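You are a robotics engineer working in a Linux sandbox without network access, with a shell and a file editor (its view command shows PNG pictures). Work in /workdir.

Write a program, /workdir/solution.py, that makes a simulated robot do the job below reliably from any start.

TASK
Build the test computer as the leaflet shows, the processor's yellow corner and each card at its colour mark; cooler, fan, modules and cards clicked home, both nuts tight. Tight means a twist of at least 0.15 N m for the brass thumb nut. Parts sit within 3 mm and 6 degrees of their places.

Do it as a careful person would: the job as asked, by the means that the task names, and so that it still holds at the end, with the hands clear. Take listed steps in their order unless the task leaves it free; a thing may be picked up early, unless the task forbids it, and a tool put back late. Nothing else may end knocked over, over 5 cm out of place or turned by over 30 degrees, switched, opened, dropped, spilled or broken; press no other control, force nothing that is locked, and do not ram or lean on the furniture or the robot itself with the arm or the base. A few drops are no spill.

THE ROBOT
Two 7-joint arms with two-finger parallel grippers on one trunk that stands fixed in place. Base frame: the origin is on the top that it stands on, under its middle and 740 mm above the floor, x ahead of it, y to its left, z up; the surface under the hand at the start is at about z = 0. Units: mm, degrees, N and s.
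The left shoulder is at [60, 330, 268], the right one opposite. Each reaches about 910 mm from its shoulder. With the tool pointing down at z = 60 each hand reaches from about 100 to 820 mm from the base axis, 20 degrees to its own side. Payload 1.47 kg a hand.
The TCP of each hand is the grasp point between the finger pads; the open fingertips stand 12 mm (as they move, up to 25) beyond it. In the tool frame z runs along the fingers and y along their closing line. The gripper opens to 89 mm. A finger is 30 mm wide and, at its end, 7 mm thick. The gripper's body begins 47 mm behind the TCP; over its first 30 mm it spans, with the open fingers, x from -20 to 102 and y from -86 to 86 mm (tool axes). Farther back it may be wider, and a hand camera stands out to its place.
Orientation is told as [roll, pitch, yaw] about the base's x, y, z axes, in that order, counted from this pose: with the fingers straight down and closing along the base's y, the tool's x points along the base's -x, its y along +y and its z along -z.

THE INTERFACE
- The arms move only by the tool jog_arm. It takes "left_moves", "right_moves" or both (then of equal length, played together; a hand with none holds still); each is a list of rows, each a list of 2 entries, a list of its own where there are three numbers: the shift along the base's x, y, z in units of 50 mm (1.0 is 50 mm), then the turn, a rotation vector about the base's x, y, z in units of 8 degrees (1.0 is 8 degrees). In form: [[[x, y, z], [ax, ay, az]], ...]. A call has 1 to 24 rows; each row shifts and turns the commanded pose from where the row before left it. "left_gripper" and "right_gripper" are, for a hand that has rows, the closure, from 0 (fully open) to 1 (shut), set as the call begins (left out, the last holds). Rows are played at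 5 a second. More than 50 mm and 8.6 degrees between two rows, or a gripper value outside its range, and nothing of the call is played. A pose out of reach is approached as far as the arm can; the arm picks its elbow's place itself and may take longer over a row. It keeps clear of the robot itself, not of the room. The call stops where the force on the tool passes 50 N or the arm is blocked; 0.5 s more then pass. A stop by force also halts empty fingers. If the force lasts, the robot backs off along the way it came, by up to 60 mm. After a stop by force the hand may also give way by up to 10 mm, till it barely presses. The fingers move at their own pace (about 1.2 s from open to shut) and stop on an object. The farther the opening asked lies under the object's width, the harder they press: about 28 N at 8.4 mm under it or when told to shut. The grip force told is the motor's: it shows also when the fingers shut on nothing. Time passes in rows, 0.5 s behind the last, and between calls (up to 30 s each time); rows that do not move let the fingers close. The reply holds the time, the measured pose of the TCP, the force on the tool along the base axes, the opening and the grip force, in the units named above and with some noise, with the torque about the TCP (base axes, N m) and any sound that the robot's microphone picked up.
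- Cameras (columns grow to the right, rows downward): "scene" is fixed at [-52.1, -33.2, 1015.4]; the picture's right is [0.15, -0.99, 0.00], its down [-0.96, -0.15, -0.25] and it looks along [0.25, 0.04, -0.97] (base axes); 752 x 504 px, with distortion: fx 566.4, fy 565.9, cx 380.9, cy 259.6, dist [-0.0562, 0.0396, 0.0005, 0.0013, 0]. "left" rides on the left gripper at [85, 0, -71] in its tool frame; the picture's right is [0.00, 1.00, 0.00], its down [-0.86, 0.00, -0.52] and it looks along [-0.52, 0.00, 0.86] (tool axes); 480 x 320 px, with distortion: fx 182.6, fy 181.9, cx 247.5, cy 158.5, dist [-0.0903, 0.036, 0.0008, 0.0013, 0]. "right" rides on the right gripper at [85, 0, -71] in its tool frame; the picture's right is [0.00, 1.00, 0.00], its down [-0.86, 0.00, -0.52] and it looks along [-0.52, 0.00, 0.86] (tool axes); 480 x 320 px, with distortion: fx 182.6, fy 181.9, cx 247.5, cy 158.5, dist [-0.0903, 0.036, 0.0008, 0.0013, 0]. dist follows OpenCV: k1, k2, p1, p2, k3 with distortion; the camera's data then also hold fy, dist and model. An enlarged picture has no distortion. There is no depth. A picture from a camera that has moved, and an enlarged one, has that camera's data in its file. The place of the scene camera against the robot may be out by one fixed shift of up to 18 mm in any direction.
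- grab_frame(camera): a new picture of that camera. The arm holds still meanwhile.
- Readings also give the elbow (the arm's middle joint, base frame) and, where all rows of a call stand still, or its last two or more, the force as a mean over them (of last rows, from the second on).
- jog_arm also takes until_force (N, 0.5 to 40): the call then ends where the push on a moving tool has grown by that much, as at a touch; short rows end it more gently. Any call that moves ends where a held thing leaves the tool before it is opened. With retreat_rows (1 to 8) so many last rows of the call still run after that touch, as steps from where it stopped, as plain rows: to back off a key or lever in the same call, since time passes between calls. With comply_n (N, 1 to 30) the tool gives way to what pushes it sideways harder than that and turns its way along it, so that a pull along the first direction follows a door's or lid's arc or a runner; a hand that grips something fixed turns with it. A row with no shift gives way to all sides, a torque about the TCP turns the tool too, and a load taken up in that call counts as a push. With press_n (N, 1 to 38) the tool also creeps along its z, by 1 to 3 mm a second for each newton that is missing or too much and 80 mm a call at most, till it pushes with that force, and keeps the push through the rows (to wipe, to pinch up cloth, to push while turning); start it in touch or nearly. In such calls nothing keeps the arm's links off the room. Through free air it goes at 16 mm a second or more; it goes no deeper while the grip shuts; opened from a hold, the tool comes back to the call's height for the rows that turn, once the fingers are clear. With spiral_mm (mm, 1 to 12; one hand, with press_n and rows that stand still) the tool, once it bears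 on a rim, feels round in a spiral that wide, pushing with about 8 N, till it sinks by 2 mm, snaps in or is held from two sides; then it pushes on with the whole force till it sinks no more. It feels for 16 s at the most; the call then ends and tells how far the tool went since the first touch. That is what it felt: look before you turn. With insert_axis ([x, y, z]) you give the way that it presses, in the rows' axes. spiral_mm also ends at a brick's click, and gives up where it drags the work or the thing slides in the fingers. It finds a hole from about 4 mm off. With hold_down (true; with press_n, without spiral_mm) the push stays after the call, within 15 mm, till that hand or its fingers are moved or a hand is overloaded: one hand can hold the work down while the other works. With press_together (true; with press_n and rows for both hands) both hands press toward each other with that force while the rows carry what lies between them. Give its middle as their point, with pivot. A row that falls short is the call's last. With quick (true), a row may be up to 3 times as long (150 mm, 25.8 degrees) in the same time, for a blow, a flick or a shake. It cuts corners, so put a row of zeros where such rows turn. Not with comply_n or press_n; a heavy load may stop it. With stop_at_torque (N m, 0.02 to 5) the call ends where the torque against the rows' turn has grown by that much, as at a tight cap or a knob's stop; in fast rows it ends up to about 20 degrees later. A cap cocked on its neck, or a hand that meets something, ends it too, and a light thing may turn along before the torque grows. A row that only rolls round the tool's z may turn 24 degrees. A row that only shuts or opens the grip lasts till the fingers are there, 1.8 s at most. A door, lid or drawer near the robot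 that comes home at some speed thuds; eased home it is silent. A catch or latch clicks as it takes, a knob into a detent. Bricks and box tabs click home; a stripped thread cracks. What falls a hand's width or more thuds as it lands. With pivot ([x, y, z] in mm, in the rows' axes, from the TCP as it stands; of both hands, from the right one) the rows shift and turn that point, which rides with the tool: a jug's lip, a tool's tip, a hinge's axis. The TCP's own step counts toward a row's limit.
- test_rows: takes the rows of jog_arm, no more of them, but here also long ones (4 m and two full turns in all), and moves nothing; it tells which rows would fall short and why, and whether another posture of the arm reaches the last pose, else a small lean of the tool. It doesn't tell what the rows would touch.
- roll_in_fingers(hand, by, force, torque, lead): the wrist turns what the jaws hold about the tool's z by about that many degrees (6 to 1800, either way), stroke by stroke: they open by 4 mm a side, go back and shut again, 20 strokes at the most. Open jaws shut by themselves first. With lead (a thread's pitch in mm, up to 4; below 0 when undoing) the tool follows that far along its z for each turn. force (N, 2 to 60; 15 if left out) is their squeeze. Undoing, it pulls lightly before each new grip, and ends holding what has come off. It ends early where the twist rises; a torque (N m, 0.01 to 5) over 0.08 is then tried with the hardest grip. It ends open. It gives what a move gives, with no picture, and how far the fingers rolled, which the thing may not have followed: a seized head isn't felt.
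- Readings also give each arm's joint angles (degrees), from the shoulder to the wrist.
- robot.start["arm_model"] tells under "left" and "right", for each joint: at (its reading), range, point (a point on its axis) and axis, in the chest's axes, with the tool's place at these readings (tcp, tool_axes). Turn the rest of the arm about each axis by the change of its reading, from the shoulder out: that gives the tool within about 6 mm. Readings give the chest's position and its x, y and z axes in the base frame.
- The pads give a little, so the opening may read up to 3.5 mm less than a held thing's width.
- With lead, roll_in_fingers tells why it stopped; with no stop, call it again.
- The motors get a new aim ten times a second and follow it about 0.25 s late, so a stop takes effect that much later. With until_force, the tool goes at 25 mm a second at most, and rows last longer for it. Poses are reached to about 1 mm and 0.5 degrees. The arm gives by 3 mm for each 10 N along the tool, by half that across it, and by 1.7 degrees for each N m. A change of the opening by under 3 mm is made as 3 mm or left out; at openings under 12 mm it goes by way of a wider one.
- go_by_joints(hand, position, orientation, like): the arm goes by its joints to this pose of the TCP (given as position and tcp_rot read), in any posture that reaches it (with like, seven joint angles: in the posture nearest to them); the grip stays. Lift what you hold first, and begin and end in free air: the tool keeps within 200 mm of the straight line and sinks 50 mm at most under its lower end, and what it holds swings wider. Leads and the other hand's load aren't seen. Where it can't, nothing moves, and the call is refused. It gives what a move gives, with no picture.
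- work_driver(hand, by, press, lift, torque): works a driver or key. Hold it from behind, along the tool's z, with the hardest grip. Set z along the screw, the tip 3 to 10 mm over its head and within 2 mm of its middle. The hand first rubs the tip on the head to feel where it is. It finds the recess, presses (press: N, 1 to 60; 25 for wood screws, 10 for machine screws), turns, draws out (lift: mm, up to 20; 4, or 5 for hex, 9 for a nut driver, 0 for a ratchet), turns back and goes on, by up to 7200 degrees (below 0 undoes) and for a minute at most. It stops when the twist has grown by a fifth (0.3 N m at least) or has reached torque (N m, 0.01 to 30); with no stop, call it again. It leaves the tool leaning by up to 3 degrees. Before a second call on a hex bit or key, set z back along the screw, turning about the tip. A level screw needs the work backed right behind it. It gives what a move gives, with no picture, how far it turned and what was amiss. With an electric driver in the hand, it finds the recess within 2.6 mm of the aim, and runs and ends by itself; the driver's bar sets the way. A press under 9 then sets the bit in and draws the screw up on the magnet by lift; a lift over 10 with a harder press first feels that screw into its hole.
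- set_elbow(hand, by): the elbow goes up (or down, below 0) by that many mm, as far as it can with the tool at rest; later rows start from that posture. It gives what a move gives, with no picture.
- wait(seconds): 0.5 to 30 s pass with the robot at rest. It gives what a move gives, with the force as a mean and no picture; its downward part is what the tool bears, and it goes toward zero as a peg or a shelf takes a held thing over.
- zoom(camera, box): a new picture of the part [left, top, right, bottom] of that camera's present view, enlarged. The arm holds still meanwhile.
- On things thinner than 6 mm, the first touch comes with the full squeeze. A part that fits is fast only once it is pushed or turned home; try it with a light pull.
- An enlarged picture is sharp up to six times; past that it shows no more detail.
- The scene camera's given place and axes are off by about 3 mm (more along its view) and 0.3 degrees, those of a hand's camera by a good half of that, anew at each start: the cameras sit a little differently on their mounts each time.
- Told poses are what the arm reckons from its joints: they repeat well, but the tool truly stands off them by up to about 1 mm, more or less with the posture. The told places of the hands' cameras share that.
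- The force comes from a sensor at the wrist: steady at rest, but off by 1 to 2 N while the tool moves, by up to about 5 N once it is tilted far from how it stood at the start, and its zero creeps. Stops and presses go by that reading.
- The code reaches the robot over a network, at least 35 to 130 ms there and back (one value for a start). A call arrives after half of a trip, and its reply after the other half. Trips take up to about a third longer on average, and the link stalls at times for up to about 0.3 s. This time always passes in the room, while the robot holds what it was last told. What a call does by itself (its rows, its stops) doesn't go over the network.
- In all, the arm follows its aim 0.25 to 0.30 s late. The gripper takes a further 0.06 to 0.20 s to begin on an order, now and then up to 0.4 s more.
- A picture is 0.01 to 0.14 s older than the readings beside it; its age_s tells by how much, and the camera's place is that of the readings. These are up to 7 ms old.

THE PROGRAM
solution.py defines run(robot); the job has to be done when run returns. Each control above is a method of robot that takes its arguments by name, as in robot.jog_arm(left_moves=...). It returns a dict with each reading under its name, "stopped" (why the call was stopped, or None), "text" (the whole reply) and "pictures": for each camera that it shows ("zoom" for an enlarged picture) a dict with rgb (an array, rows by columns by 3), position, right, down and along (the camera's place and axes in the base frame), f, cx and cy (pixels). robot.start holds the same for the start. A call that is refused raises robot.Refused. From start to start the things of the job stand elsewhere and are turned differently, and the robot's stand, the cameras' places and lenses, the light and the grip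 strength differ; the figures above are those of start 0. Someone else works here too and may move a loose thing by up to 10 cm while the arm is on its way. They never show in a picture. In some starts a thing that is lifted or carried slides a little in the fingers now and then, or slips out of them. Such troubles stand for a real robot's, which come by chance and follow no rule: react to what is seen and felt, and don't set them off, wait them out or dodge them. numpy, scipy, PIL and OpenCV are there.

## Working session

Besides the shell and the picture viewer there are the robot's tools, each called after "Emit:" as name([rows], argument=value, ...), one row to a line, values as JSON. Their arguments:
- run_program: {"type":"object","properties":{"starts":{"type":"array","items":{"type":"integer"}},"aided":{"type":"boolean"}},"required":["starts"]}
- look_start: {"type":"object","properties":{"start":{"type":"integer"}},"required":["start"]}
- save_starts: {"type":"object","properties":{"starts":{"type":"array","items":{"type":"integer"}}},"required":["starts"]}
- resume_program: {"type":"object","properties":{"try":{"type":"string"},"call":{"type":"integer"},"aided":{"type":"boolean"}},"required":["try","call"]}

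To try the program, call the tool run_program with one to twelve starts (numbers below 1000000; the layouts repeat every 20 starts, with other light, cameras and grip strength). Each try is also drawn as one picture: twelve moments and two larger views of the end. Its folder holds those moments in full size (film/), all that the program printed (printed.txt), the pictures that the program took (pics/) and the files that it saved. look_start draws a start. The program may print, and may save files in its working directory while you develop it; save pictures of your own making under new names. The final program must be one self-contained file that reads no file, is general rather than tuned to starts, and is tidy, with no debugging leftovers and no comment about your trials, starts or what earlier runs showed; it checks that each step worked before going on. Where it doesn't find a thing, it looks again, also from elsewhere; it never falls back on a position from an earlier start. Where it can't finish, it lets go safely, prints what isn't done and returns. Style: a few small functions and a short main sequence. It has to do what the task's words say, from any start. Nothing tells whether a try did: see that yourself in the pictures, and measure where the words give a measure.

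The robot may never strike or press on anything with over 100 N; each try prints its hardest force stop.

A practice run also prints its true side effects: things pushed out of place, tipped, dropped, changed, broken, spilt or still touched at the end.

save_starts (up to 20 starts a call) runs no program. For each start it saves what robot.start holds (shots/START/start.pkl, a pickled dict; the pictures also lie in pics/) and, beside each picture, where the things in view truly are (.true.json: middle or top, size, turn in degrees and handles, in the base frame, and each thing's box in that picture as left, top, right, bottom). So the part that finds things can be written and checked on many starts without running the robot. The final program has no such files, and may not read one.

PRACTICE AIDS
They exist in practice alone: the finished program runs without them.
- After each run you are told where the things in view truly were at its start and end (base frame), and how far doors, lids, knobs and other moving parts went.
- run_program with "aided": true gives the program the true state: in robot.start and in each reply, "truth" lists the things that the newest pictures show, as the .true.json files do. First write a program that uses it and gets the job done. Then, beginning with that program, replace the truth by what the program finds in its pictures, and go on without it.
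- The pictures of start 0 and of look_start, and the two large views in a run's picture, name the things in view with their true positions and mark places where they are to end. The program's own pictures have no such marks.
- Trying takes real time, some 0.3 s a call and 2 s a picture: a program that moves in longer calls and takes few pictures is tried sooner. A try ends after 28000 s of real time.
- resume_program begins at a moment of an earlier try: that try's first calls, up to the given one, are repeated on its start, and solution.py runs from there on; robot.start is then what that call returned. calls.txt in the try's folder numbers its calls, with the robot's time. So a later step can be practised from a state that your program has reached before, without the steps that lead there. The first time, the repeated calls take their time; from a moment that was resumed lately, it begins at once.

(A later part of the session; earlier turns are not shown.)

```bash
cd /workdir && cat src/c_* src/d_*
```

```text
# ---------------------------------------------------------------- the robot's shape and reach

def fingertip(gap):
    """How far the fingertips stand beyond the TCP at this opening."""
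    return np.sqrt(55 ** 2 - (gap / 2 - 9) ** 2) - 29.8


def hand_boxes(gap):
    tip, boxes = fingertip(gap), []
    for side in (-1, 1):
        for half_x, inner, outer, low, high in ((16, 0, 7, 0, 41), (9, 7, 14, 9, 50), (16, 0, 22, 41, 72),
                                                (7, 22, 36, 52, 85), (7, 36, 50, 61, 95)):
            boxes.append(box((-half_x, half_x), side * (gap / 2 + np.array([inner, outer])), (tip - low, tip - high)))
    return np.array(boxes + [box((-27, 27), (-52, 52), (-47, -150)), box((-52, -27), (-18, 18), (-78, -130)),
                             box((70, 106), (-14, 14), (-62, -100)), box((27, 70), (-7, 7), (-90, -125))])


def finger_edges(side, gap=88.8):
    """The silhouette of an open finger as the hand's own camera sees it."""
    pad, tip = side * gap / 2, fingertip(gap)
    lines = (((16, pad + 7.4 * side, tip - 4), (16, pad + 7.4 * side, tip - 17)),
             ((15, pad + 3 * side, tip - 1), (15, pad + 6 * side, tip - 1)),
             ((-10, pad, tip - 1.6), (10, pad, tip - 1.6)), ((-14, pad, tip - 22), (-14, pad, tip - 6)))
    return np.concatenate([edge(*line, ((1, 0, 0), NO_FACE), side, 1) for line in lines])


FINGERS = Shape([block(0, 0, 1, 1, -1, 1)], [finger_edges(-1), finger_edges(1)])
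# The back of a finger that holds a board, as it is seen from the tool's +y or -y.
FINGER_BACKS = Shape([block(0, 0, 1, 1, -1, 1)], [
    edge((x0, 7.8 * side, z0), (x1, 7.8 * side, z1), ((0, side, 0), NO_FACE), 0, 1) for side in (-1, 1)
    for x0, z0, x1, z1 in ((-16, -12, -16, 21), (-12, 25.3, 12, 25.3), (16, 21, 16, -12))])


def rod(link, start, end, radius, count=2):
    return [(link, *point, radius) for point in np.linspace(start, end, count)]


# Balls (link, x, y, z, radius) that fill the right arm as it points straight up; the left is its mirror image.
ARM_BALLS = np.array(
    rod(0, (0, 0, 40), (0, 0, 200), 50, 4) + rod(0, (0, -5, 268), (0, 20, 268), 52)
    + rod(1, (0, 80, 268), (0, 70, 370), 55) + rod(1, (0, 30, 410), (0, 0, 470), 50)
    + rod(2, (10, 0, 510), (52, 0, 561), 50) + rod(3, (52, -70, 561), (-15, -70, 575), 56)
    + rod(3, (-25, -45, 640), (-25, 0, 730), 52, 3) + rod(4, (-25, 20, 810), (-25, 55, 900), 42)
    + rod(5, (-25, 0, 903), (-101, 0, 903), 46) + rod(5, (-101, 0, 950), (-101, 0, 1000), 44)
    + rod(6, (-101, -22, 1060), (-101, 22, 1060), 40) + rod(6, (-189, 0, 1069), (-150, 0, 1042), 22)
    + rod(6, (-101, -45, 1105), (-101, 45, 1105), 28, 3) + rod(6, (-101, -15, 1155), (-101, 15, 1155), 22))
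POLE_BALLS = np.array(rod(0, (2, 0, 120), (-70, 0, 450), 20, 12) + rod(0, (-70, 0, 480), (-120, 0, 900), 45, 8))
STAND = (np.eye(4), np.array([box((-112, 75), (-27, 27), (82, 106)), block(0, 0, 42, 42, 0, 82),
                              block(0, 0, 62, 35, 0, 10)]))
COLUMNS = [(upright(60, y, 0, yaw), np.array([block(0, 0, 60, 25, 0, 12), block(0, 0, 48, 20, 0, 300)]))
           for y in (-330, 330) for yaw in (0, 45, 90, 135)]
WALL_Y = -505


def ball_gaps(first, first_radii, second, second_radii):
    apart = np.linalg.norm(first[..., :, None, :] - second[..., None, :, :], axis=-1)
    return (apart - first_radii[:, None] - second_radii).min((-1, -2))


class Chain:
    """The kinematics of one arm, for many postures at once."""

    def __init__(self, start, side):
        model = start['arm_model'][side]
        self.mirror = 1 if side == 'right' else -1
        self.rest, self.limits = np.array(model['at']), np.array(model['range'])
        self.axes = unit(np.array(model['axis']))
        self.points = np.array(model['point']) + start['chest position']
        self.tcp = frame(np.array(model['tcp']) + start['chest position'])
        self.tcp[:3, :3] = np.array(model['tool_axes']).T
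        self.owner, self.radii = ARM_BALLS[:, 0].astype(int), ARM_BALLS[:, 4]
        straight = ARM_BALLS[:, 1:4] * (1, self.mirror, 1) + (*self.points[0, :2], 0)
        back = inv(self.links(np.zeros((1, 7)))[0])
        self.centres = np.array([(*apply(back[link], point), 1) for link, point in zip(self.owner, straight)])

    def links(self, joints):
        turns = (joints - self.rest)[..., None] * self.axes
        spins = Rotation.from_rotvec(turns.reshape(-1, 3), degrees=True).as_matrix().reshape(-1, 7, 3, 3)
        links = np.tile(np.eye(4), (len(joints), 7, 1, 1))
        links[..., :3, :3] = spins
        links[..., :3, 3] = self.points - np.einsum('nkij,kj->nki', spins, self.points)
        for k in range(1, 7):
            links[:, k] = links[:, k - 1] @ links[:, k]
        return links

    def tools(self, joints):
        return self.links(joints)[:, 6] @ self.tcp

    def balls(self, joints):
        return np.einsum('nkij,kj->nki', self.links(joints)[:, self.owner, :3], self.centres)

    def solve(self, goal, joints, rounds=30):
        """Takes each posture the shortest way to the goal; tells which got there."""
        joints = joints.copy()
        for _ in range(rounds):
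            links = self.links(joints)
            tools = links[:, 6] @ self.tcp
            turn = Rotation.from_matrix(goal[:3, :3] @ tools[:, :3, :3].transpose(0, 2, 1)).as_rotvec()
            error = np.c_[(goal[:3, 3] - tools[:, :3, 3]) / 300, turn]
            axes = np.einsum('nkij,kj->nki', links[..., :3, :3], self.axes)
            points = np.einsum('nkij,kj->nki', links[..., :3, :3], self.points) + links[..., :3, 3]
            slopes = np.concatenate([np.cross(axes, tools[:, None, :3, 3] - points) / 300, axes], -1)
            square = slopes.transpose(0, 2, 1) @ slopes + 3e-4 * np.eye(6)
            step = np.degrees(slopes @ np.linalg.solve(square, error[..., None]))[..., 0]
            joints += step * 25 / np.maximum(np.abs(step).max(1, keepdims=True), 25)
        return joints, np.abs(error).max(1) < 2e-3

    def postures(self, goal):
        """Elbow-up postures at the goal."""
        out = goal[:2, 3] - self.points[0, :2]
        bearing = np.degrees(np.arctan2(out[1], out[0]))
        seeds = []
        for swivel, lean in itertools.product(range(-75, 76, 15), (-30, 20)):
            spin = self.mirror * (bearing - yaw_of(goal @ DOWN))
            seeds.append([self.mirror * bearing - swivel, lean, swivel, 120, 0, 65, spin % 360 - 180])
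        joints, reached = self.solve(goal, np.array(seeds, float))
        joints[:, 4::2] = (joints[:, 4::2] + 180) % 360 - 180
        return joints[reached & (np.abs(joints[:, 2]) < 100) & (joints[:, 5] > 15)]

    def slack(self, joints):
        """Degrees left before any joint's end."""
        return np.minimum(joints - self.limits[:, 0], self.limits[:, 1] - joints).min(1)

    def own_clearance(self, balls):
        """How far the arm keeps from itself and from the camera's pole."""
        low, high, hand = self.owner <= 1, self.owner >= 4, self.owner == 6
        middle = (self.owner == 2) | (self.owner == 3)
        return np.min([ball_gaps(balls[:, high], self.radii[high], balls[:, low], self.radii[low]),
                       ball_gaps(balls[:, hand], self.radii[hand], balls[:, middle], self.radii[middle]),
                       ball_gaps(balls, self.radii, POLE_BALLS[:, 1:4], POLE_BALLS[:, 4])], 0)


# ---------------------------------------------------------------- seeing

def facing(edges, sight):
    """For edges seen along these lines: whether the left face shows, and whether the edge stands out."""
    along, left, right = ((edges[:, k:k + 3] * sight).sum(1) for k in (3, 6, 9))
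    grazed = (np.abs(along) > 0.97) | (right == 0) & (left < 0.2)
    return left > 1e-6, ((left > 1e-6) != (right > 1e-6)) & ~grazed


class View:
    """An enlarged picture with its camera, and the hand that hides part of it."""

    def __init__(self, picture, camera, hand):
        self.rgb = picture['rgb'].astype(np.float32)
        self.f, self.centre = picture['f'], np.array([picture['cx'], picture['cy']])
        self.camera, self.eye, self.hand = camera, camera[:3, 3], hand

    def move(self, change):
        self.camera = change @ self.camera
        self.eye = self.camera[:3, 3]

    def project(self, points):
        local = (points - self.eye) @ self.camera[:3, :3]
        return local[..., :2] / np.maximum(local[..., 2:], 1) * self.f + self.centre

    def ground(self, spots, height):
        """Where the rays through these spots of the picture come down to this height."""
        rays = (spots - self.centre) / self.f @ self.camera[:3, :2].T + self.camera[:3, 2]
        return self.eye + rays * (height - self.eye[2]) / np.minimum(rays[..., 2:], -0.01)

    def cover(self, solids, margin):
        """A mask of the solids in the picture, grown by so many pixels."""
        mask = np.zeros(self.rgb.shape[:2], np.uint8)
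        for pose, boxes in solids:
            for row in boxes:
                corners = apply(pose, skin([row], 1e4))
                if ((corners - self.eye) @ self.camera[:3, 2]).min() > 20:
                    cv2.fillConvexPoly(mask, cv2.convexHull(np.rint(self.project(corners)).astype(np.int32)), 1)
        grow = cv2.dilate if margin > 0 else cv2.erode
        return grow(mask, np.ones((3, 3)), iterations=abs(margin)) > 0

    def colours(self, points):
        u, v = np.rint(self.project(points)).astype(int).clip(0, np.array(self.rgb.shape[1::-1]) - 1).T
        return self.rgb[v, u]

    def shows(self, points, solids):
        spots = self.project(points)
        shown = ((spots > 3) & (spots < np.array(self.rgb.shape[1::-1]) - 4)).all(1)
        shown[shown] = ~hidden_by(solids + self.hand, self.eye, points[shown])
        return shown

    def edges(self, shape, pose, solids):
        """The shape's edges that show here: their points, their normals in the picture, and their signs."""
        points = apply(pose, shape.edges[:, :3])
        sight = unit(apply(inv(pose), self.eye) - shape.edges[:, :3])
        left, keep = facing(shape.edges, sight)
        keep[keep] = self.shows(points[keep], solids + [(pose, shape.boxes)])
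        rows, points = shape.edges[keep], points[keep]
        along = unit(self.project(points + rows[:, 3:6] @ pose[:3, :3].T * 0.1) - self.project(points))
        return rows[:, :3], along[:, ::-1] * (1, -1), rows[:, 12] * np.where(left[keep], 1, -1)

    def nearest_edges(self, spots, normals, signs, reach):
        """For each spot, how far along its normal the picture has a matching edge, and whether it has one."""
        steps = np.arange(-np.ceil(reach) - 3, np.ceil(reach) + 3.1, 0.5)
        sideways = normals[:, None, None, ::-1] * (1, -1) * np.arange(-2, 3)[:, None]
        grid = (spots[:, None, None] + normals[:, None, None] * steps[:, None, None] + sideways).astype(np.float32)
        strips = cv2.remap(self.rgb, grid.reshape(len(spots), -1, 2), None, cv2.INTER_LINEAR,
                           borderMode=cv2.BORDER_REPLICATE).reshape(*grid.shape[:3], 3)
        slopes = 2 * gaussian_filter1d(strips, 1.5, axis=1, order=1)
        slope = slopes.mean(2)
        strength = np.linalg.norm(slope, axis=2) * (slope.sum(2) * signs[:, None] >= 0)
        ragged = np.linalg.norm(slopes.std(2), axis=2)
        peaks = (strength >= np.roll(strength, 1, 1)) & (strength > np.roll(strength, -1, 1))
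        peaks &= (np.abs(steps) <= reach + 0.25) & (strength > FAINT) & (strength > 2 * ragged)
        best = (peaks * np.sqrt(strength) * np.exp(-(steps / reach) ** 2)).argmax(1).clip(1, len(steps) - 2)
        rows = np.arange(len(spots))
        before, at, after = (strength[rows, best + k] for k in (-1, 0, 1))
        return steps[best] + 0.25 * (before - after) / np.minimum(before - 2 * at + after, -1e-6), peaks[rows, best]


FAINT = 3.0
SURE = 0.4    # the share of a thing's edges that must show where it is taken to be
Match = namedtuple('Match', 'pose share least')    # least: the share among those that run in the worst direction
TURNS = np.concatenate([(Rotation.from_euler('z', yaw, degrees=True) * Rotation.create_group('O')).as_matrix()
                        for yaw in range(0, 90, 9)] + [Rotation.random(2500, random_state=0).as_matrix()])


def edge_maps(rgb):
    """Four layers that tell, whatever the contrast, which way the picture's edges run and which side is brighter."""
    smooth = cv2.GaussianBlur(rgb, (0, 0), 0.7)
    gx, gy = cv2.Sobel(smooth, -1, 1, 0) / 8, cv2.Sobel(smooth, -1, 0, 1) / 8
    xx, xy, yy = (gx * gx).sum(2), (gx * gy).sum(2), (gy * gy).sum(2)
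    scale = 2 * cv2.GaussianBlur(xx + yy, (0, 0), 1.6) + FAINT ** 2
    root = np.sqrt(3 * scale)
    return np.dstack([(xx - yy) / scale, 2 * xy / scale, gx.sum(2) / root, gy.sum(2) / root])


def edge_weights(normals, signs):
    """What each of those layers should hold at edges with these normals."""
    x, y = normals.T
    return np.c_[np.c_[x * x - y * y, 2 * x * y] * (signs == 0)[:, None], normals * signs[:, None]].astype(np.float32)


def placed(poses, points):
    return points @ poses[:, :3, :3].transpose(0, 2, 1) + poses[:, None, :3, 3]


class Guess:
    """A pose and how far it may be out: shifts along and turns about the axes of a pivot."""

    def __init__(self, pose, pivot, doubt):
        self.pose, self.pivot, self.doubt = pose, pivot, np.array(doubt, float)

    def changed(self, changes):
        moves = np.tile(np.eye(4), (len(changes), 1, 1))
        moves[:, :3, :3] = Rotation.from_rotvec(changes[:, 3:], degrees=True).as_matrix()
        moves[:, :3, 3] = changes[:, :3]
        return self.pivot @ moves @ (inv(self.pivot) @ self.pose)


def search(shape, views, guess, solids):
    """The change of the guess that lays the shape's edges best on the pictures' edges."""
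    random, doubt, cues = np.random.default_rng(0), guess.doubt, []
    for view in views:
        points, normals, signs = view.edges(shape, guess.pose, solids)
        some = random.permutation(len(points))[:160]
        pixels = view.f / np.linalg.norm(apply(guess.pose, shape.middle) - view.eye)
        cues.append((view, edge_maps(view.rgb), points[some], edge_weights(normals, signs)[some], pixels))
    leaders, count = np.zeros((1, 6)), max(sum(len(cue[2]) for cue in cues), 1)
    for spread in (1, 0.45, 0.2, 0.1, 0.05):
        changes = np.r_[leaders, random.choice(leaders, 2500) + random.normal(size=(2500, 6)) * doubt * spread]
        poses, scores = guess.changed(changes), np.zeros(len(changes))
        for view, maps, points, weights, pixels in cues:
            blur = max(0.5, 0.2 * spread * doubt[:3].max() * pixels)
            u, v = np.rint(view.project(placed(poses, points))).astype(int).T
            layers = cv2.GaussianBlur(maps, (0, 0), blur)[v.clip(0, len(maps) - 1), u.clip(0, maps.shape[1] - 1)]
            scores += np.einsum('pnk,pk->n', layers, weights) * np.hypot(1, blur / 1.3) / count
        order = np.argsort(0.008 * ((changes / doubt) ** 2).sum(1) - scores)
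        leaders = changes[order[:round(10 + 50 * spread)]]
    return leaders[0]


def polish(shape, views, guess, solids, change):
    """Draws the shape's edges onto the nearest ones in the pictures; tells what it found."""
    stiffness = guess.doubt ** -2
    for reach in (3, 2, 1.5, 1.5):
        poses = guess.changed(change + np.r_[np.zeros((1, 6)), 0.01 * np.eye(6)])
        slopes, misses, seen = np.zeros((0, 6)), np.zeros(0), np.zeros(0, bool)
        for view in views:
            points, normals, signs = view.edges(shape, poses[0], solids)
            if len(points):
                spots = view.project(placed(poses, points))
                miss, found = view.nearest_edges(spots[0], normals, signs, reach)
                slopes = np.r_[slopes, ((spots[1:] - spots[0]) * normals).sum(2).T / 0.01]
                misses, seen = np.r_[misses, miss], np.r_[seen, found]
        step = np.zeros(6)
        for _ in range(5):
            weighted = slopes.T * seen / (1 + ((misses - slopes @ step) / (0.3 * reach)) ** 2) / (1 + len(seen) / 40)
            step = np.linalg.solve(weighted @ slopes + np.diag(stiffness), weighted @ misses - stiffness * change)
        change = change + step
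    seen &= np.abs(misses - slopes @ step) < 1
    shifts = slopes[:, :2]
    least = eigh(shifts[seen].T @ shifts[seen], shifts.T @ shifts + 10 * np.eye(2), eigvals_only=True)[0]
    return Match(guess.changed(change[None])[0], seen.sum() / max(len(seen), 25), least)


def fit(shape, views, guess, solids):
    starts = np.zeros(6), search(shape, views, guess, solids)
    return max((polish(shape, views, guess, solids, start) for start in starts), key=lambda match: match.share)


def contrast(view, shape, pose):
    """How little the colours within the shape's outline have in common with those round it, from 0 to 1."""
    logs = np.log(view.rgb + 30)
    colours = np.dstack([logs.mean(2) * 0.75 - 3.4, np.diff(logs)])
    hull = cv2.convexHull(np.rint(view.project(apply(pose, shape.hull))).astype(np.int32))
    outside = cv2.fillConvexPoly(np.ones(logs.shape[:2], np.uint8), hull, 0)
    away = cv2.distanceTransform(outside, cv2.DIST_L2, 3)
    regions = view.cover([(pose, shape.boxes)], -1), (away > 1.5) & (away < 2.5 + 0.1 * np.sqrt((outside == 0).sum()))
    counts = [np.histogramdd(colours[region], 24, [(-0.9, 0.9)] * 3)[0] / max(region.sum(), 1) for region in regions]
    return 1 - np.minimum(*(gaussian_filter(count, 0.6) for count in counts)).sum()


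def coarse_maps(view, blur):
    """The directions of the picture's edges, at a scale of so many pixels, with little regard to soft shadows."""
    logs = 180 * np.log(view.rgb + 30)
    maps = sum(edge_maps(cv2.GaussianBlur(picture, (0, 0), blur / 3) - 0.7 * cv2.GaussianBlur(picture, (0, 0), 3 * blur))
               for picture in (view.rgb, logs - logs.mean(2, keepdims=True)))
    return cv2.GaussianBlur(maps[..., :2], (0, 0), 0.8 * blur)


def likely_poses(shape, view, place, reach):
    """For standing, leaning, lying and overturned, the poses within reach of the place that suit the picture best."""
    pixels = view.f / np.linalg.norm(place - view.eye)
    blur = max(shape.radius * pixels / 16, 1)
    maps, steps = coarse_maps(view, blur), np.arange(-reach * pixels, reach * pixels, 1.5 * blur)
    shifts = np.stack(np.meshgrid(steps, steps), -1).reshape(-1, 2)
    edges, found = np.random.default_rng(0).permutation(shape.edges)[:300], []
    for turn in TURNS:
        rows = edges[facing(edges, unit((view.eye - place) @ turn + shape.middle - edges[:, :3]))[1]]
        points = (rows[:, :3] - shape.middle) @ turn.T + place
        spots = view.project(points)
        x, y = unit(view.project(points + rows[:, 3:6] @ turn.T * 0.1) - spots).T
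        ways = np.c_[y * y - x * x, -2 * x * y]
        ways /= 1 + ways @ ways.mean(0, keepdims=True).T    # rare directions count for more
        layers = cv2.remap(maps, (spots + shifts[:, None]).astype(np.float32), None, cv2.INTER_NEAREST)
        scores = layers.reshape(len(shifts), -1) @ ways.ravel() / np.sqrt((ways ** 2).sum() + 10)
        found.append((scores.max(), shifts[scores.argmax()], turn))
    found.sort(key=lambda entry: -entry[0])
    for low, high in itertools.pairwise((0, 5, 30, 75, 105, 175, 181)):
        taken = []
        for _, shift, turn in found:
            axes = turn[:, 2] if shape is NUT else turn
            if low <= tilt_of(turn) < high and len(taken) < 4 and all(np.abs(axes - old).max() > 0.3 for old in taken):
                taken.append(axes)
                pose = frame(view.ground(view.project(place) + shift, place[2]) - turn @ shape.middle)
                pose[:3, :3] = turn
                yield pose
```

```bash
cd /workdir && cat src/e_* src/f_*
```

```text
# ---------------------------------------------------------------- moving

CEILING = 128    # nothing on the table but the leaflet reaches this height
OPEN = 89
TOO_TIGHT = -4   # the least margin that an arm can work with
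TABLE = (np.eye(4), box((-300, 900), (-900, 900), (-100, 0))[None])
LOW_AIR = (np.eye(4), box((-300, 900), (-900, 900), (-100, CEILING))[None])
STILL = [[0, 0, 0], [0, 0, 0]]


def camera_of(picture):
    camera = frame(picture['position'])
    camera[:3, :3] = np.c_[picture['right'], picture['down'], picture['along']]
    return camera


def above(tool, part=None, place=None):
    """The tool's pose at the height where it, and a part at this place in it, hang clear of everything."""
    points = np.r_[skin(hand_boxes(18), 200), apply(place, part.shape.skin) if part else np.zeros((0, 3))]
    return raised(tool, CEILING + 15 - apply(tool, points)[:, 2].min())


class Arm:
    def __init__(self, robot, side, room):
        self.robot, self.side, self.room = robot, side, room
        self.chain, self.sounds = Chain(robot.start, side), ''
        self.read(robot.start)
        self.pose[:3, :3] = self.chain.tcp[:3, :3]
        self.aim, self.lens = self.pose, robot.start['pictures'][side]
        self.told_mount = self.mount = inv(self.pose) @ camera_of(self.lens)

    def read(self, reply):
        self.reply, self.gap = reply, reply[self.side + '_finger_gap']
        self.sounds += ''.join(line for line in reply['text'].splitlines() if line.startswith('heard'))
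        self.joints = np.array(reply[self.side + '_joint angles'])
        self.force = np.array(reply[self.side + '_contact_force'])
        turn = Rotation.from_euler('xyz', reply[self.side + '_tcp_rot'], degrees=True)
        self.pose = frame(reply[self.side + '_position'], turn.as_rotvec(degrees=True)) @ DOWN

    def call(self, control, **arguments):
        self.read(getattr(self.robot, control)(**arguments))
        return self.reply['stopped']

    def play(self, rows, gap=None, **options):
        if gap is not None:
            options[self.side + '_gripper'] = float(np.clip(1 - gap / OPEN, 0, 1))
        return self.call('jog_arm', **{self.side + '_moves': rows}, **options)

    def jog(self, goal, pace=30, **options):
        """Goes straight to the goal, pace mm to a row; tells why it stopped, if it did."""
        shift, turn = goal[:3, 3] - self.aim[:3, 3], turn_between(self.aim, goal)
        count = int(np.clip(max(np.linalg.norm(shift) / pace, np.linalg.norm(turn) / 6) + 1, 1, 22))
        stopped = self.play([[list(shift / count / 50), list(turn / count / 8)]] * count + [STILL] * 2, **options)
        self.aim = self.pose if stopped else goal
        return stopped

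    def glide(self, goal, pace=30, within=1.2, **options):
        """Goes straight to the goal, and corrects till the hand is within so many mm of it."""
        for _ in range(5):
            if self.jog(goal, pace, **options):
                raise Trouble(f'the {self.side} hand met something')
            miss = np.linalg.norm(self.pose[:3, 3] - goal[:3, 3])
            if miss < within and np.linalg.norm(turn_between(self.pose, goal)) < 0.5:
                return
            self.aim = self.pose
        if miss > within + 1.5:
            raise Trouble(f'the {self.side} hand was held up')

    def touch(self, goal, force=4):
        """Goes slowly toward the goal till something pushes back; tells how far above the goal it ended."""
        self.jog(goal, 2, until_force=force)
        return self.pose[2, 3] - goal[2, 3]

    def yield_through(self, rows, **options):
        """Plays rows in which the hand gives way to what it touches."""
        stopped = self.play(rows, **options)
        self.aim = self.pose
        return stopped

    def feel_round(self):
        """Presses lightly and feels round in a spiral till what the hand holds sinks in."""
        self.yield_through([STILL] * 4, press_n=10, spiral_mm=4, insert_axis=[0, 0, -1])

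    def relax(self):
        """Takes away the push that a pressing call has left."""
        self.yield_through([STILL] * 6, press_n=1, comply_n=1, insert_axis=[0, 0, -1])

    def twist(self, angle, **options):
        """Turns the hand clockwise with what it grips; tells whether the torque stopped it almost at once."""
        start, count = self.pose, int(angle / 6)
        stopped = self.yield_through([[[0, 0, 0], [0, 0, -angle / count / 8]]] * count, comply_n=1.5, **options)
        return 'torque' in (stopped or '') and np.linalg.norm(turn_between(start, self.pose)) < 20

    def rise(self):
        """Goes straight up, gently at first, till the fingers and what they hold are clear of everything."""
        top = above(self.aim, self.load(), self.load() and self.load().place)
        if top[2, 3] > self.aim[2, 3] + 5:
            self.jog(backed(self.aim, min(20, top[2, 3] - self.aim[2, 3])), 6)
            self.glide(frame(self.aim[:3, 3] * (1, 1, 0) - top[:3, 3] * (1, 1, 0)) @ top, within=3)

    def grip(self, gap):
        self.play([STILL] * int(4 + abs(gap - self.gap) / 12), gap)

    def bear_down(self, force, floor, rock=0):
        """Pushes down, ever harder up to this force, till a click is heard or the hand is at the floor.

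        The hand rocks by so many mm along its x. The push slants toward the shoulder, since the loaded arm bends
        away from it, and gives way to what pushes it sideways. It ends early if the hand skids. The push stays.
        """
        start, unloaded, push = self.pose[:3, 3], self.force, np.zeros(3)
        inward = unit((self.chain.points[0] - start) * (1, 1, 0))
        swing = np.diff(np.sin(np.linspace(0, 2 * np.pi, 9)))[:, None] * rock * unit(self.pose[:3, 0] * (1, 1, 0))
        while push[2] < force and self.pose[2, 3] > floor and not self.clicked():
            shift = 3 * (0.4 * inward - UP) + 0.35 * push * (1, 1, 0)
            stopped = self.play([[list(row / 50), [0, 0, 0]] for row in shift / 8 + swing] + [STILL] * 2)
            self.aim, push = self.pose if stopped else frame(shift) @ self.aim, self.force - unloaded
            if stopped or np.linalg.norm((self.pose[:3, 3] - start)[:2]) > 4:
                return

    def ease(self):
        """Takes the strain off the hand where it stands."""
        self.jog(self.pose, 3)

    def clicked(self):
        return max(self.sounds.rfind('snap'), self.sounds.rfind('click')) > self.sounds.rfind('pop')

    def load(self):
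        return next((thing for thing in self.room.things if thing.base is self), None)

    def margins(self, joints, solids):
        """How much room each posture leaves the arm, in mm beyond what it needs."""
        chain, other = self.chain, self.room.other(self)
        balls, links = chain.balls(joints), (chain.owner > 0) & (chain.owner < 6)
        return np.min([chain.own_clearance(balls) - 15, 3 * (chain.slack(joints) - 4),
                       ball_gaps(balls, chain.radii, other.chain.balls(other.joints[None]), chain.radii) - 15,
                       (balls[..., 1] - chain.radii).min(1) - WALL_Y,
                       (distance_to(solids, balls[:, links]) - chain.radii[links]).min(1) - 10], 0)

    def follow(self, joints, poses):
        """Where these postures end as the hand goes through the poses, and their least margins on the way."""
        margins, solids = np.full(len(joints), 35.), [TABLE, STAND, self.room.leaflet] + self.room.solids()[:1]
        for pose in poses:
            joints, reached = self.chain.solve(pose, joints, 10)
            bent = np.minimum(joints[:, 3] - 35, joints[:, 5] - 15)
            margins = np.min([margins, self.margins(joints, solids), 2 * bent, np.where(reached, 35, -1e3)], 0)
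        return joints, margins

    def posture_for(self, poses):
        """The posture at the first pose from which the hand best goes through the others, and its margin."""
        joints = self.chain.postures(poses[-1])
        if not len(joints):
            return None, -1e3
        joints, margins = self.follow(joints, poses[::-1])
        best = (margins - 0.04 * np.abs(joints[:, 2]) - 0.01 * np.abs(joints - self.joints).sum(1)).argmax()
        return joints[best], margins[best]

    def route(self, posture):
        """Postures on the way to this one, between which the joints can turn evenly without touching anything."""
        load, solids = self.load(), [LOW_AIR, self.room.leaflet]
        points = skin(hand_boxes(self.gap), 60)
        if load:
            points = np.r_[points, apply(load.place, skin(load.shape.boxes, 60))]

        def room_along(*stops):
            path = np.concatenate([np.linspace(a, b, int(np.abs(b - a).max() / 6) + 2) for a, b in zip(stops, stops[1:])])
            room = np.minimum(self.margins(path, solids), distance_to(solids, placed(self.chain.tools(path), points)).min(1))
            return room.min() - min(room[0] - 2, room[-1] - 2, 8)

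        if room_along(self.joints, posture) >= 0:
            return [posture]
        random = np.random.default_rng(0)
        for spread in np.linspace(5, 45, 240):
            middle = np.linspace(self.joints, posture, 3 + (spread > 15))[1:-1]
            stops = middle + (0, -0.5 * spread, 0, -0.5 * spread, 0, 0, 0) + random.normal(size=middle.shape) * spread * 0.6
            if self.margins(stops, solids).min() > 8 and room_along(self.joints, *stops, posture) >= 0:
                return [*stops, posture]
        raise Trouble(f'the {self.side} arm has no free way')

    def travel(self, posture, goal):
        """Goes through the free air above the work to this posture, which has the hand at the goal."""
        stops, steps = [self.joints] + self.route(posture), []
        for a, b in zip(stops, stops[1:]):
            steps.extend(np.linspace(a, b, int((np.abs(b - a) / (60, 40, 60, 40, 60, 40, 150)).max()) + 2)[1:])
        for like, pose in zip(steps, [*self.chain.tools(np.array(steps))[:-1], goal]):
            angles = Rotation.from_matrix((pose @ DOWN)[:3, :3]).as_euler('xyz', degrees=True)
            stopped = self.call('go_by_joints', hand=self.side, position=list(pose[:3, 3]), orientation=list(angles),
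                                like=list(like))
            self.aim = self.pose if stopped else pose
            if stopped:
                raise Trouble(f'the {self.side} arm was stopped on its way')

    def go(self, goal):
        posture, margin = self.posture_for([goal])
        if margin < 0:
            raise Trouble(f'the {self.side} arm cannot get there')
        self.travel(posture, goal)

    def park(self):
        """Goes high over its side of the table, with the shoulder turned as far out of the way as the room allows."""
        place = upright(345, -350 * self.chain.mirror, 500, 180) @ DOWN
        if np.abs(self.aim - place).max() > 1e-6:
            joints, margins = self.follow(self.chain.postures(place), [place])
            self.travel(joints[(10 * np.minimum(margins, 0) - np.abs(joints[:, 0] - 65)).argmax()], place)

    def look(self, point, span):
        """An enlarged picture that shows about span mm to either side of the point."""
        x, y, depth = apply(inv(self.pose @ self.mount), point)
        half = np.clip(self.lens['f'] * span / depth, 27, 159) * np.array([1.5, 1])
        bend = 1 - 0.06 * min((x * x + y * y) / depth ** 2, 1)
        middle = np.array([x, y]) / depth * bend * self.lens['f'] + (self.lens['cx'], self.lens['cy'])
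        middle = np.clip(middle, half, (480, 320) - half)
        picture = self.robot.zoom(camera=self.side, box=[*(middle - half), *(middle + half)])['pictures']['zoom']
        self.pose = camera_of(picture) @ inv(self.told_mount)
        return View(picture, self.pose @ self.mount, [(self.pose, hand_boxes(self.gap))])

    def look_twice(self, point, *spans):
        """For each span, two views of the point from either side of where the hand is."""
        pairs = [[self.aim @ frame((0, aside, 0)) for aside in pair] for pair in ((-25, 25), (-40, 0), (40, 0))]
        views = []
        for pose in max(pairs, key=lambda pair: min(self.follow(self.joints[None], pair)[1][0], 10)):
            self.glide(pose, within=3)
            views.append([self.look(point, span) for span in spans])
        return list(zip(*views))

    def calibrate(self):
        """Finds the camera's true place on the hand from its view of the open fingers."""
        views = [self.look(apply(self.pose, (0, y, 0)), 22) for y in (-47, 47)]
        for view in views:
            view.hand = []
        seen, share, _ = fit(FINGERS, views, Guess(self.pose, self.pose, (2, 2, 2, 0.2, 0.02, 0.2)), [])
        if share > 0.7:
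            self.mount = inv(seen) @ self.pose @ self.mount


# ---------------------------------------------------------------- the things of the job

NOWHERE = upright(0, 0, -2000)
STROKE = 120    # how far the wrist turns a nut at a time


class Thing:
    """A thing with its place on what carries it: another thing, a hand, or None for the room."""

    def __init__(self, name, shape, base=None, place=NOWHERE):
        self.name, self.shape, self.base, self.place = name, shape, base, place

    @property
    def pose(self):
        return self.place if self.base is None else self.base.pose @ self.place

    @property
    def middle(self):
        return apply(self.pose, self.shape.middle)

    @property
    def found(self):
        return self.pose[2, 3] > -1000

    def set(self, pose, base):
        self.base, self.place = base, pose if base is None else inv(base.pose) @ pose


@dataclass
class Kind:
    shape: Shape
    width: float        # between the fingers
    tips: tuple         # heights on the part for the fingertips, the firmest first
    grip_yaws: tuple
    pitch: int          # how far the hand may lean about its closing line
    seat_yaws: tuple    # the turns in which it fits
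    entry: float        # from first touching its seat to home
    force: float = 0    # the most that it may take to click home

    def __post_init__(self):
        self.is_board = self.width < 4
        self.opening = self.width + (17 if self.shape is CARD else 10)

    def grips(self):
        """The tool's poses in which the part can be fitted, each after its worth."""
        pitches, asides = range(-self.pitch, self.pitch + 1, 10), (0, -15, 15) if self.is_board else (0,)
        for tips, yaw, pitch, aside in itertools.product(self.tips, self.grip_yaws, pitches, asides):
            pads = upright(0, aside, tips + 13 * abs(np.sin(np.radians(pitch))), yaw) @ DOWN @ frame(turn=(0, pitch, 0))
            worth = 80 - 0.5 * abs(pitch) - 20 * self.tips.index(tips) - abs(aside)
            yield worth, pads @ frame((0, 0, -fingertip(self.width)))


KINDS = {'processor': Kind(PROCESSOR, 45, (-2.5, -0.5), (0, 180), 0, (0,), 6),
         'cooler': Kind(COOLER, 52, (3, 12), (0, 180), 20, (0, 180), 9, 30),
         'fan': Kind(FAN, 50, (1.5, 5), (0, 90, 180, 270), 20, (0, 90, 180, 270), 7.5, 30),
         'regulator': Kind(REGULATOR, 1.6, (-13, -9), (90, 270), 30, (0,), 7, 22),
         'memory module': Kind(MEMORY, 3.6, (-22, -17), (90, 270), 40, (-90, 90), 6, 22),
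         'card': Kind(CARD, 1.6, (-16, -11), (90, 270), 30, (0,), 9, 22),
         'clamp bar': Kind(BAR, 14, (1,), (0, 180), 20, (0, 180), 19.5),
         'nut': Kind(NUT, 24, (1, 5.5), range(0, 360, 30), 0, range(0, 360, 30), 12)}


class Part(Thing):
    def __init__(self, kind, seat, holder=None, home=NOWHERE):
        super().__init__(kind, KINDS[kind].shape, holder, home)
        self.kind, self.seat, self.done, self.last_seen = KINDS[kind], seat, False, None

    @property
    def foot(self):
        return upright(0, 0, self.shape.skin[:, 2].min() + 3)

    @property
    def gripped_pose(self):
        """Its pose once the fingers have shut on it: a board that leans in its slot stands up."""
        foot = self.pose @ self.foot
        return upright(*foot[:3, 3], yaw_of(foot)) @ inv(self.foot) if self.kind.is_board else self.pose

    def lose(self):
        self.last_seen = self.middle if self.found else self.last_seen
        self.set(NOWHERE, None)


class Room:
    def __init__(self, robot):
        self.robot, self.chassis = robot, Thing('chassis', CHASSIS)
        chips, cards = self.holders = Thing('chip holder', CHIP_HOLDER), Thing('card holder', CARD_HOLDER)
        self.parts = [
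            Part('processor', (*SOCKET, 24), chips, upright(-60, -10, 20)),
            Part('cooler', (*SOCKET, 28.5), chips, upright(-45, 62, 21)),
            Part('fan', (*SOCKET, 58.3), chips, upright(12, -10, 14)),
            Part('regulator', (*REGULATOR_SLOT, 59), chips, upright(70, 58, 54)),
            *(Part('memory module', (*slot, 48), chips, upright(-35, y, 43.3, -90))
              for slot, y in zip(MEMORY_SLOTS, (-66, -98))),
            *(Part('card', seat, cards, upright(x, -8.5, 84.3)) for seat, x in zip(CARD_SEATS, (-75, -30, 15))),
            Part('clamp bar', (*np.mean(STUDS, 0), 98.2), cards, upright(70, -3, 19, 90)),
            *(Part('nut', (*stud, 106)) for stud in STUDS)]
        self.things = [self.chassis, *self.holders, *self.parts]
        self.arms = [Arm(robot, side, self) for side in ('right', 'left')]
        self.marks, self.before = {}, {}    # the card seat for each colour; each hand's last wide view
        self.put_leaflet(420, 0)

    def put_leaflet(self, front, yaw):
        self.leaflet = upright(front, 0, 0, yaw) @ frame(turn=(0, 26, 0)), box((0, 200), (-330, 420), (0, 300))[None]

    def other(self, arm):
        return self.arms[arm is self.arms[0]]

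    def solids(self, *without):
        return [(thing.pose, thing.shape.boxes) for thing in self.things if thing.found and thing not in without]

    def hand_room(self, tool, gap, part):
        """How far a hand that has come down to this pose keeps from everything but the part."""
        boxes, way = hand_boxes(gap), [backed(tool, distance) for distance in (0, 15, 30, 50)]
        points = np.concatenate([apply(pose, skin(boxes, 12)) for pose in way[::2]])
        others = np.concatenate([apply(thing.pose, thing.shape.skin) for thing in self.things if thing is not part])
        others = others[(np.linalg.norm(others - tool[:3, 3], axis=1) < 170) & (others[:, 2] > points[:, 2].min() - 8)]
        solids = near(self.solids(part) + [TABLE, STAND, self.leaflet], tool[:3, 3], 200)
        return min(distance_to(solids, points).min(), distance_to([(pose, boxes) for pose in way], others).min(initial=99))


def approach(room, arm, part, pose, grip, turns=()):
    """How much room the arm has to hold the part at this pose, and to turn it so; and the posture to come from."""
    tool = pose @ grip
    way = [above(backed(tool, 50), part, inv(grip)), backed(tool, 50), tool]
    space = 5 + 10 * room.hand_room(tool, part.kind.width + 10, part)
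    if space < 2 * TOO_TIGHT:
        return space, None
    posture, margin = arm.posture_for(way + [pose @ upright(0, 0, 0, turn) @ grip for turn in turns])
    return min(margin, space), posture


def best_seat(room, arm, part, grip):
    """The room that the arm has at the seat, the posture to come from, and the part's pose on the chassis."""
    best = -1e4, None, None
    for yaw in part.kind.seat_yaws:
        seat, turns = upright(*part.seat, yaw), (-STROKE / 2, -STROKE) if part.shape is NUT else ()
        margin, posture = approach(room, arm, part, room.chassis.pose @ seat, grip, turns)
        best = max(best, (margin, posture, seat), key=by_worth)
        if margin > 30:
            break
    return best
```

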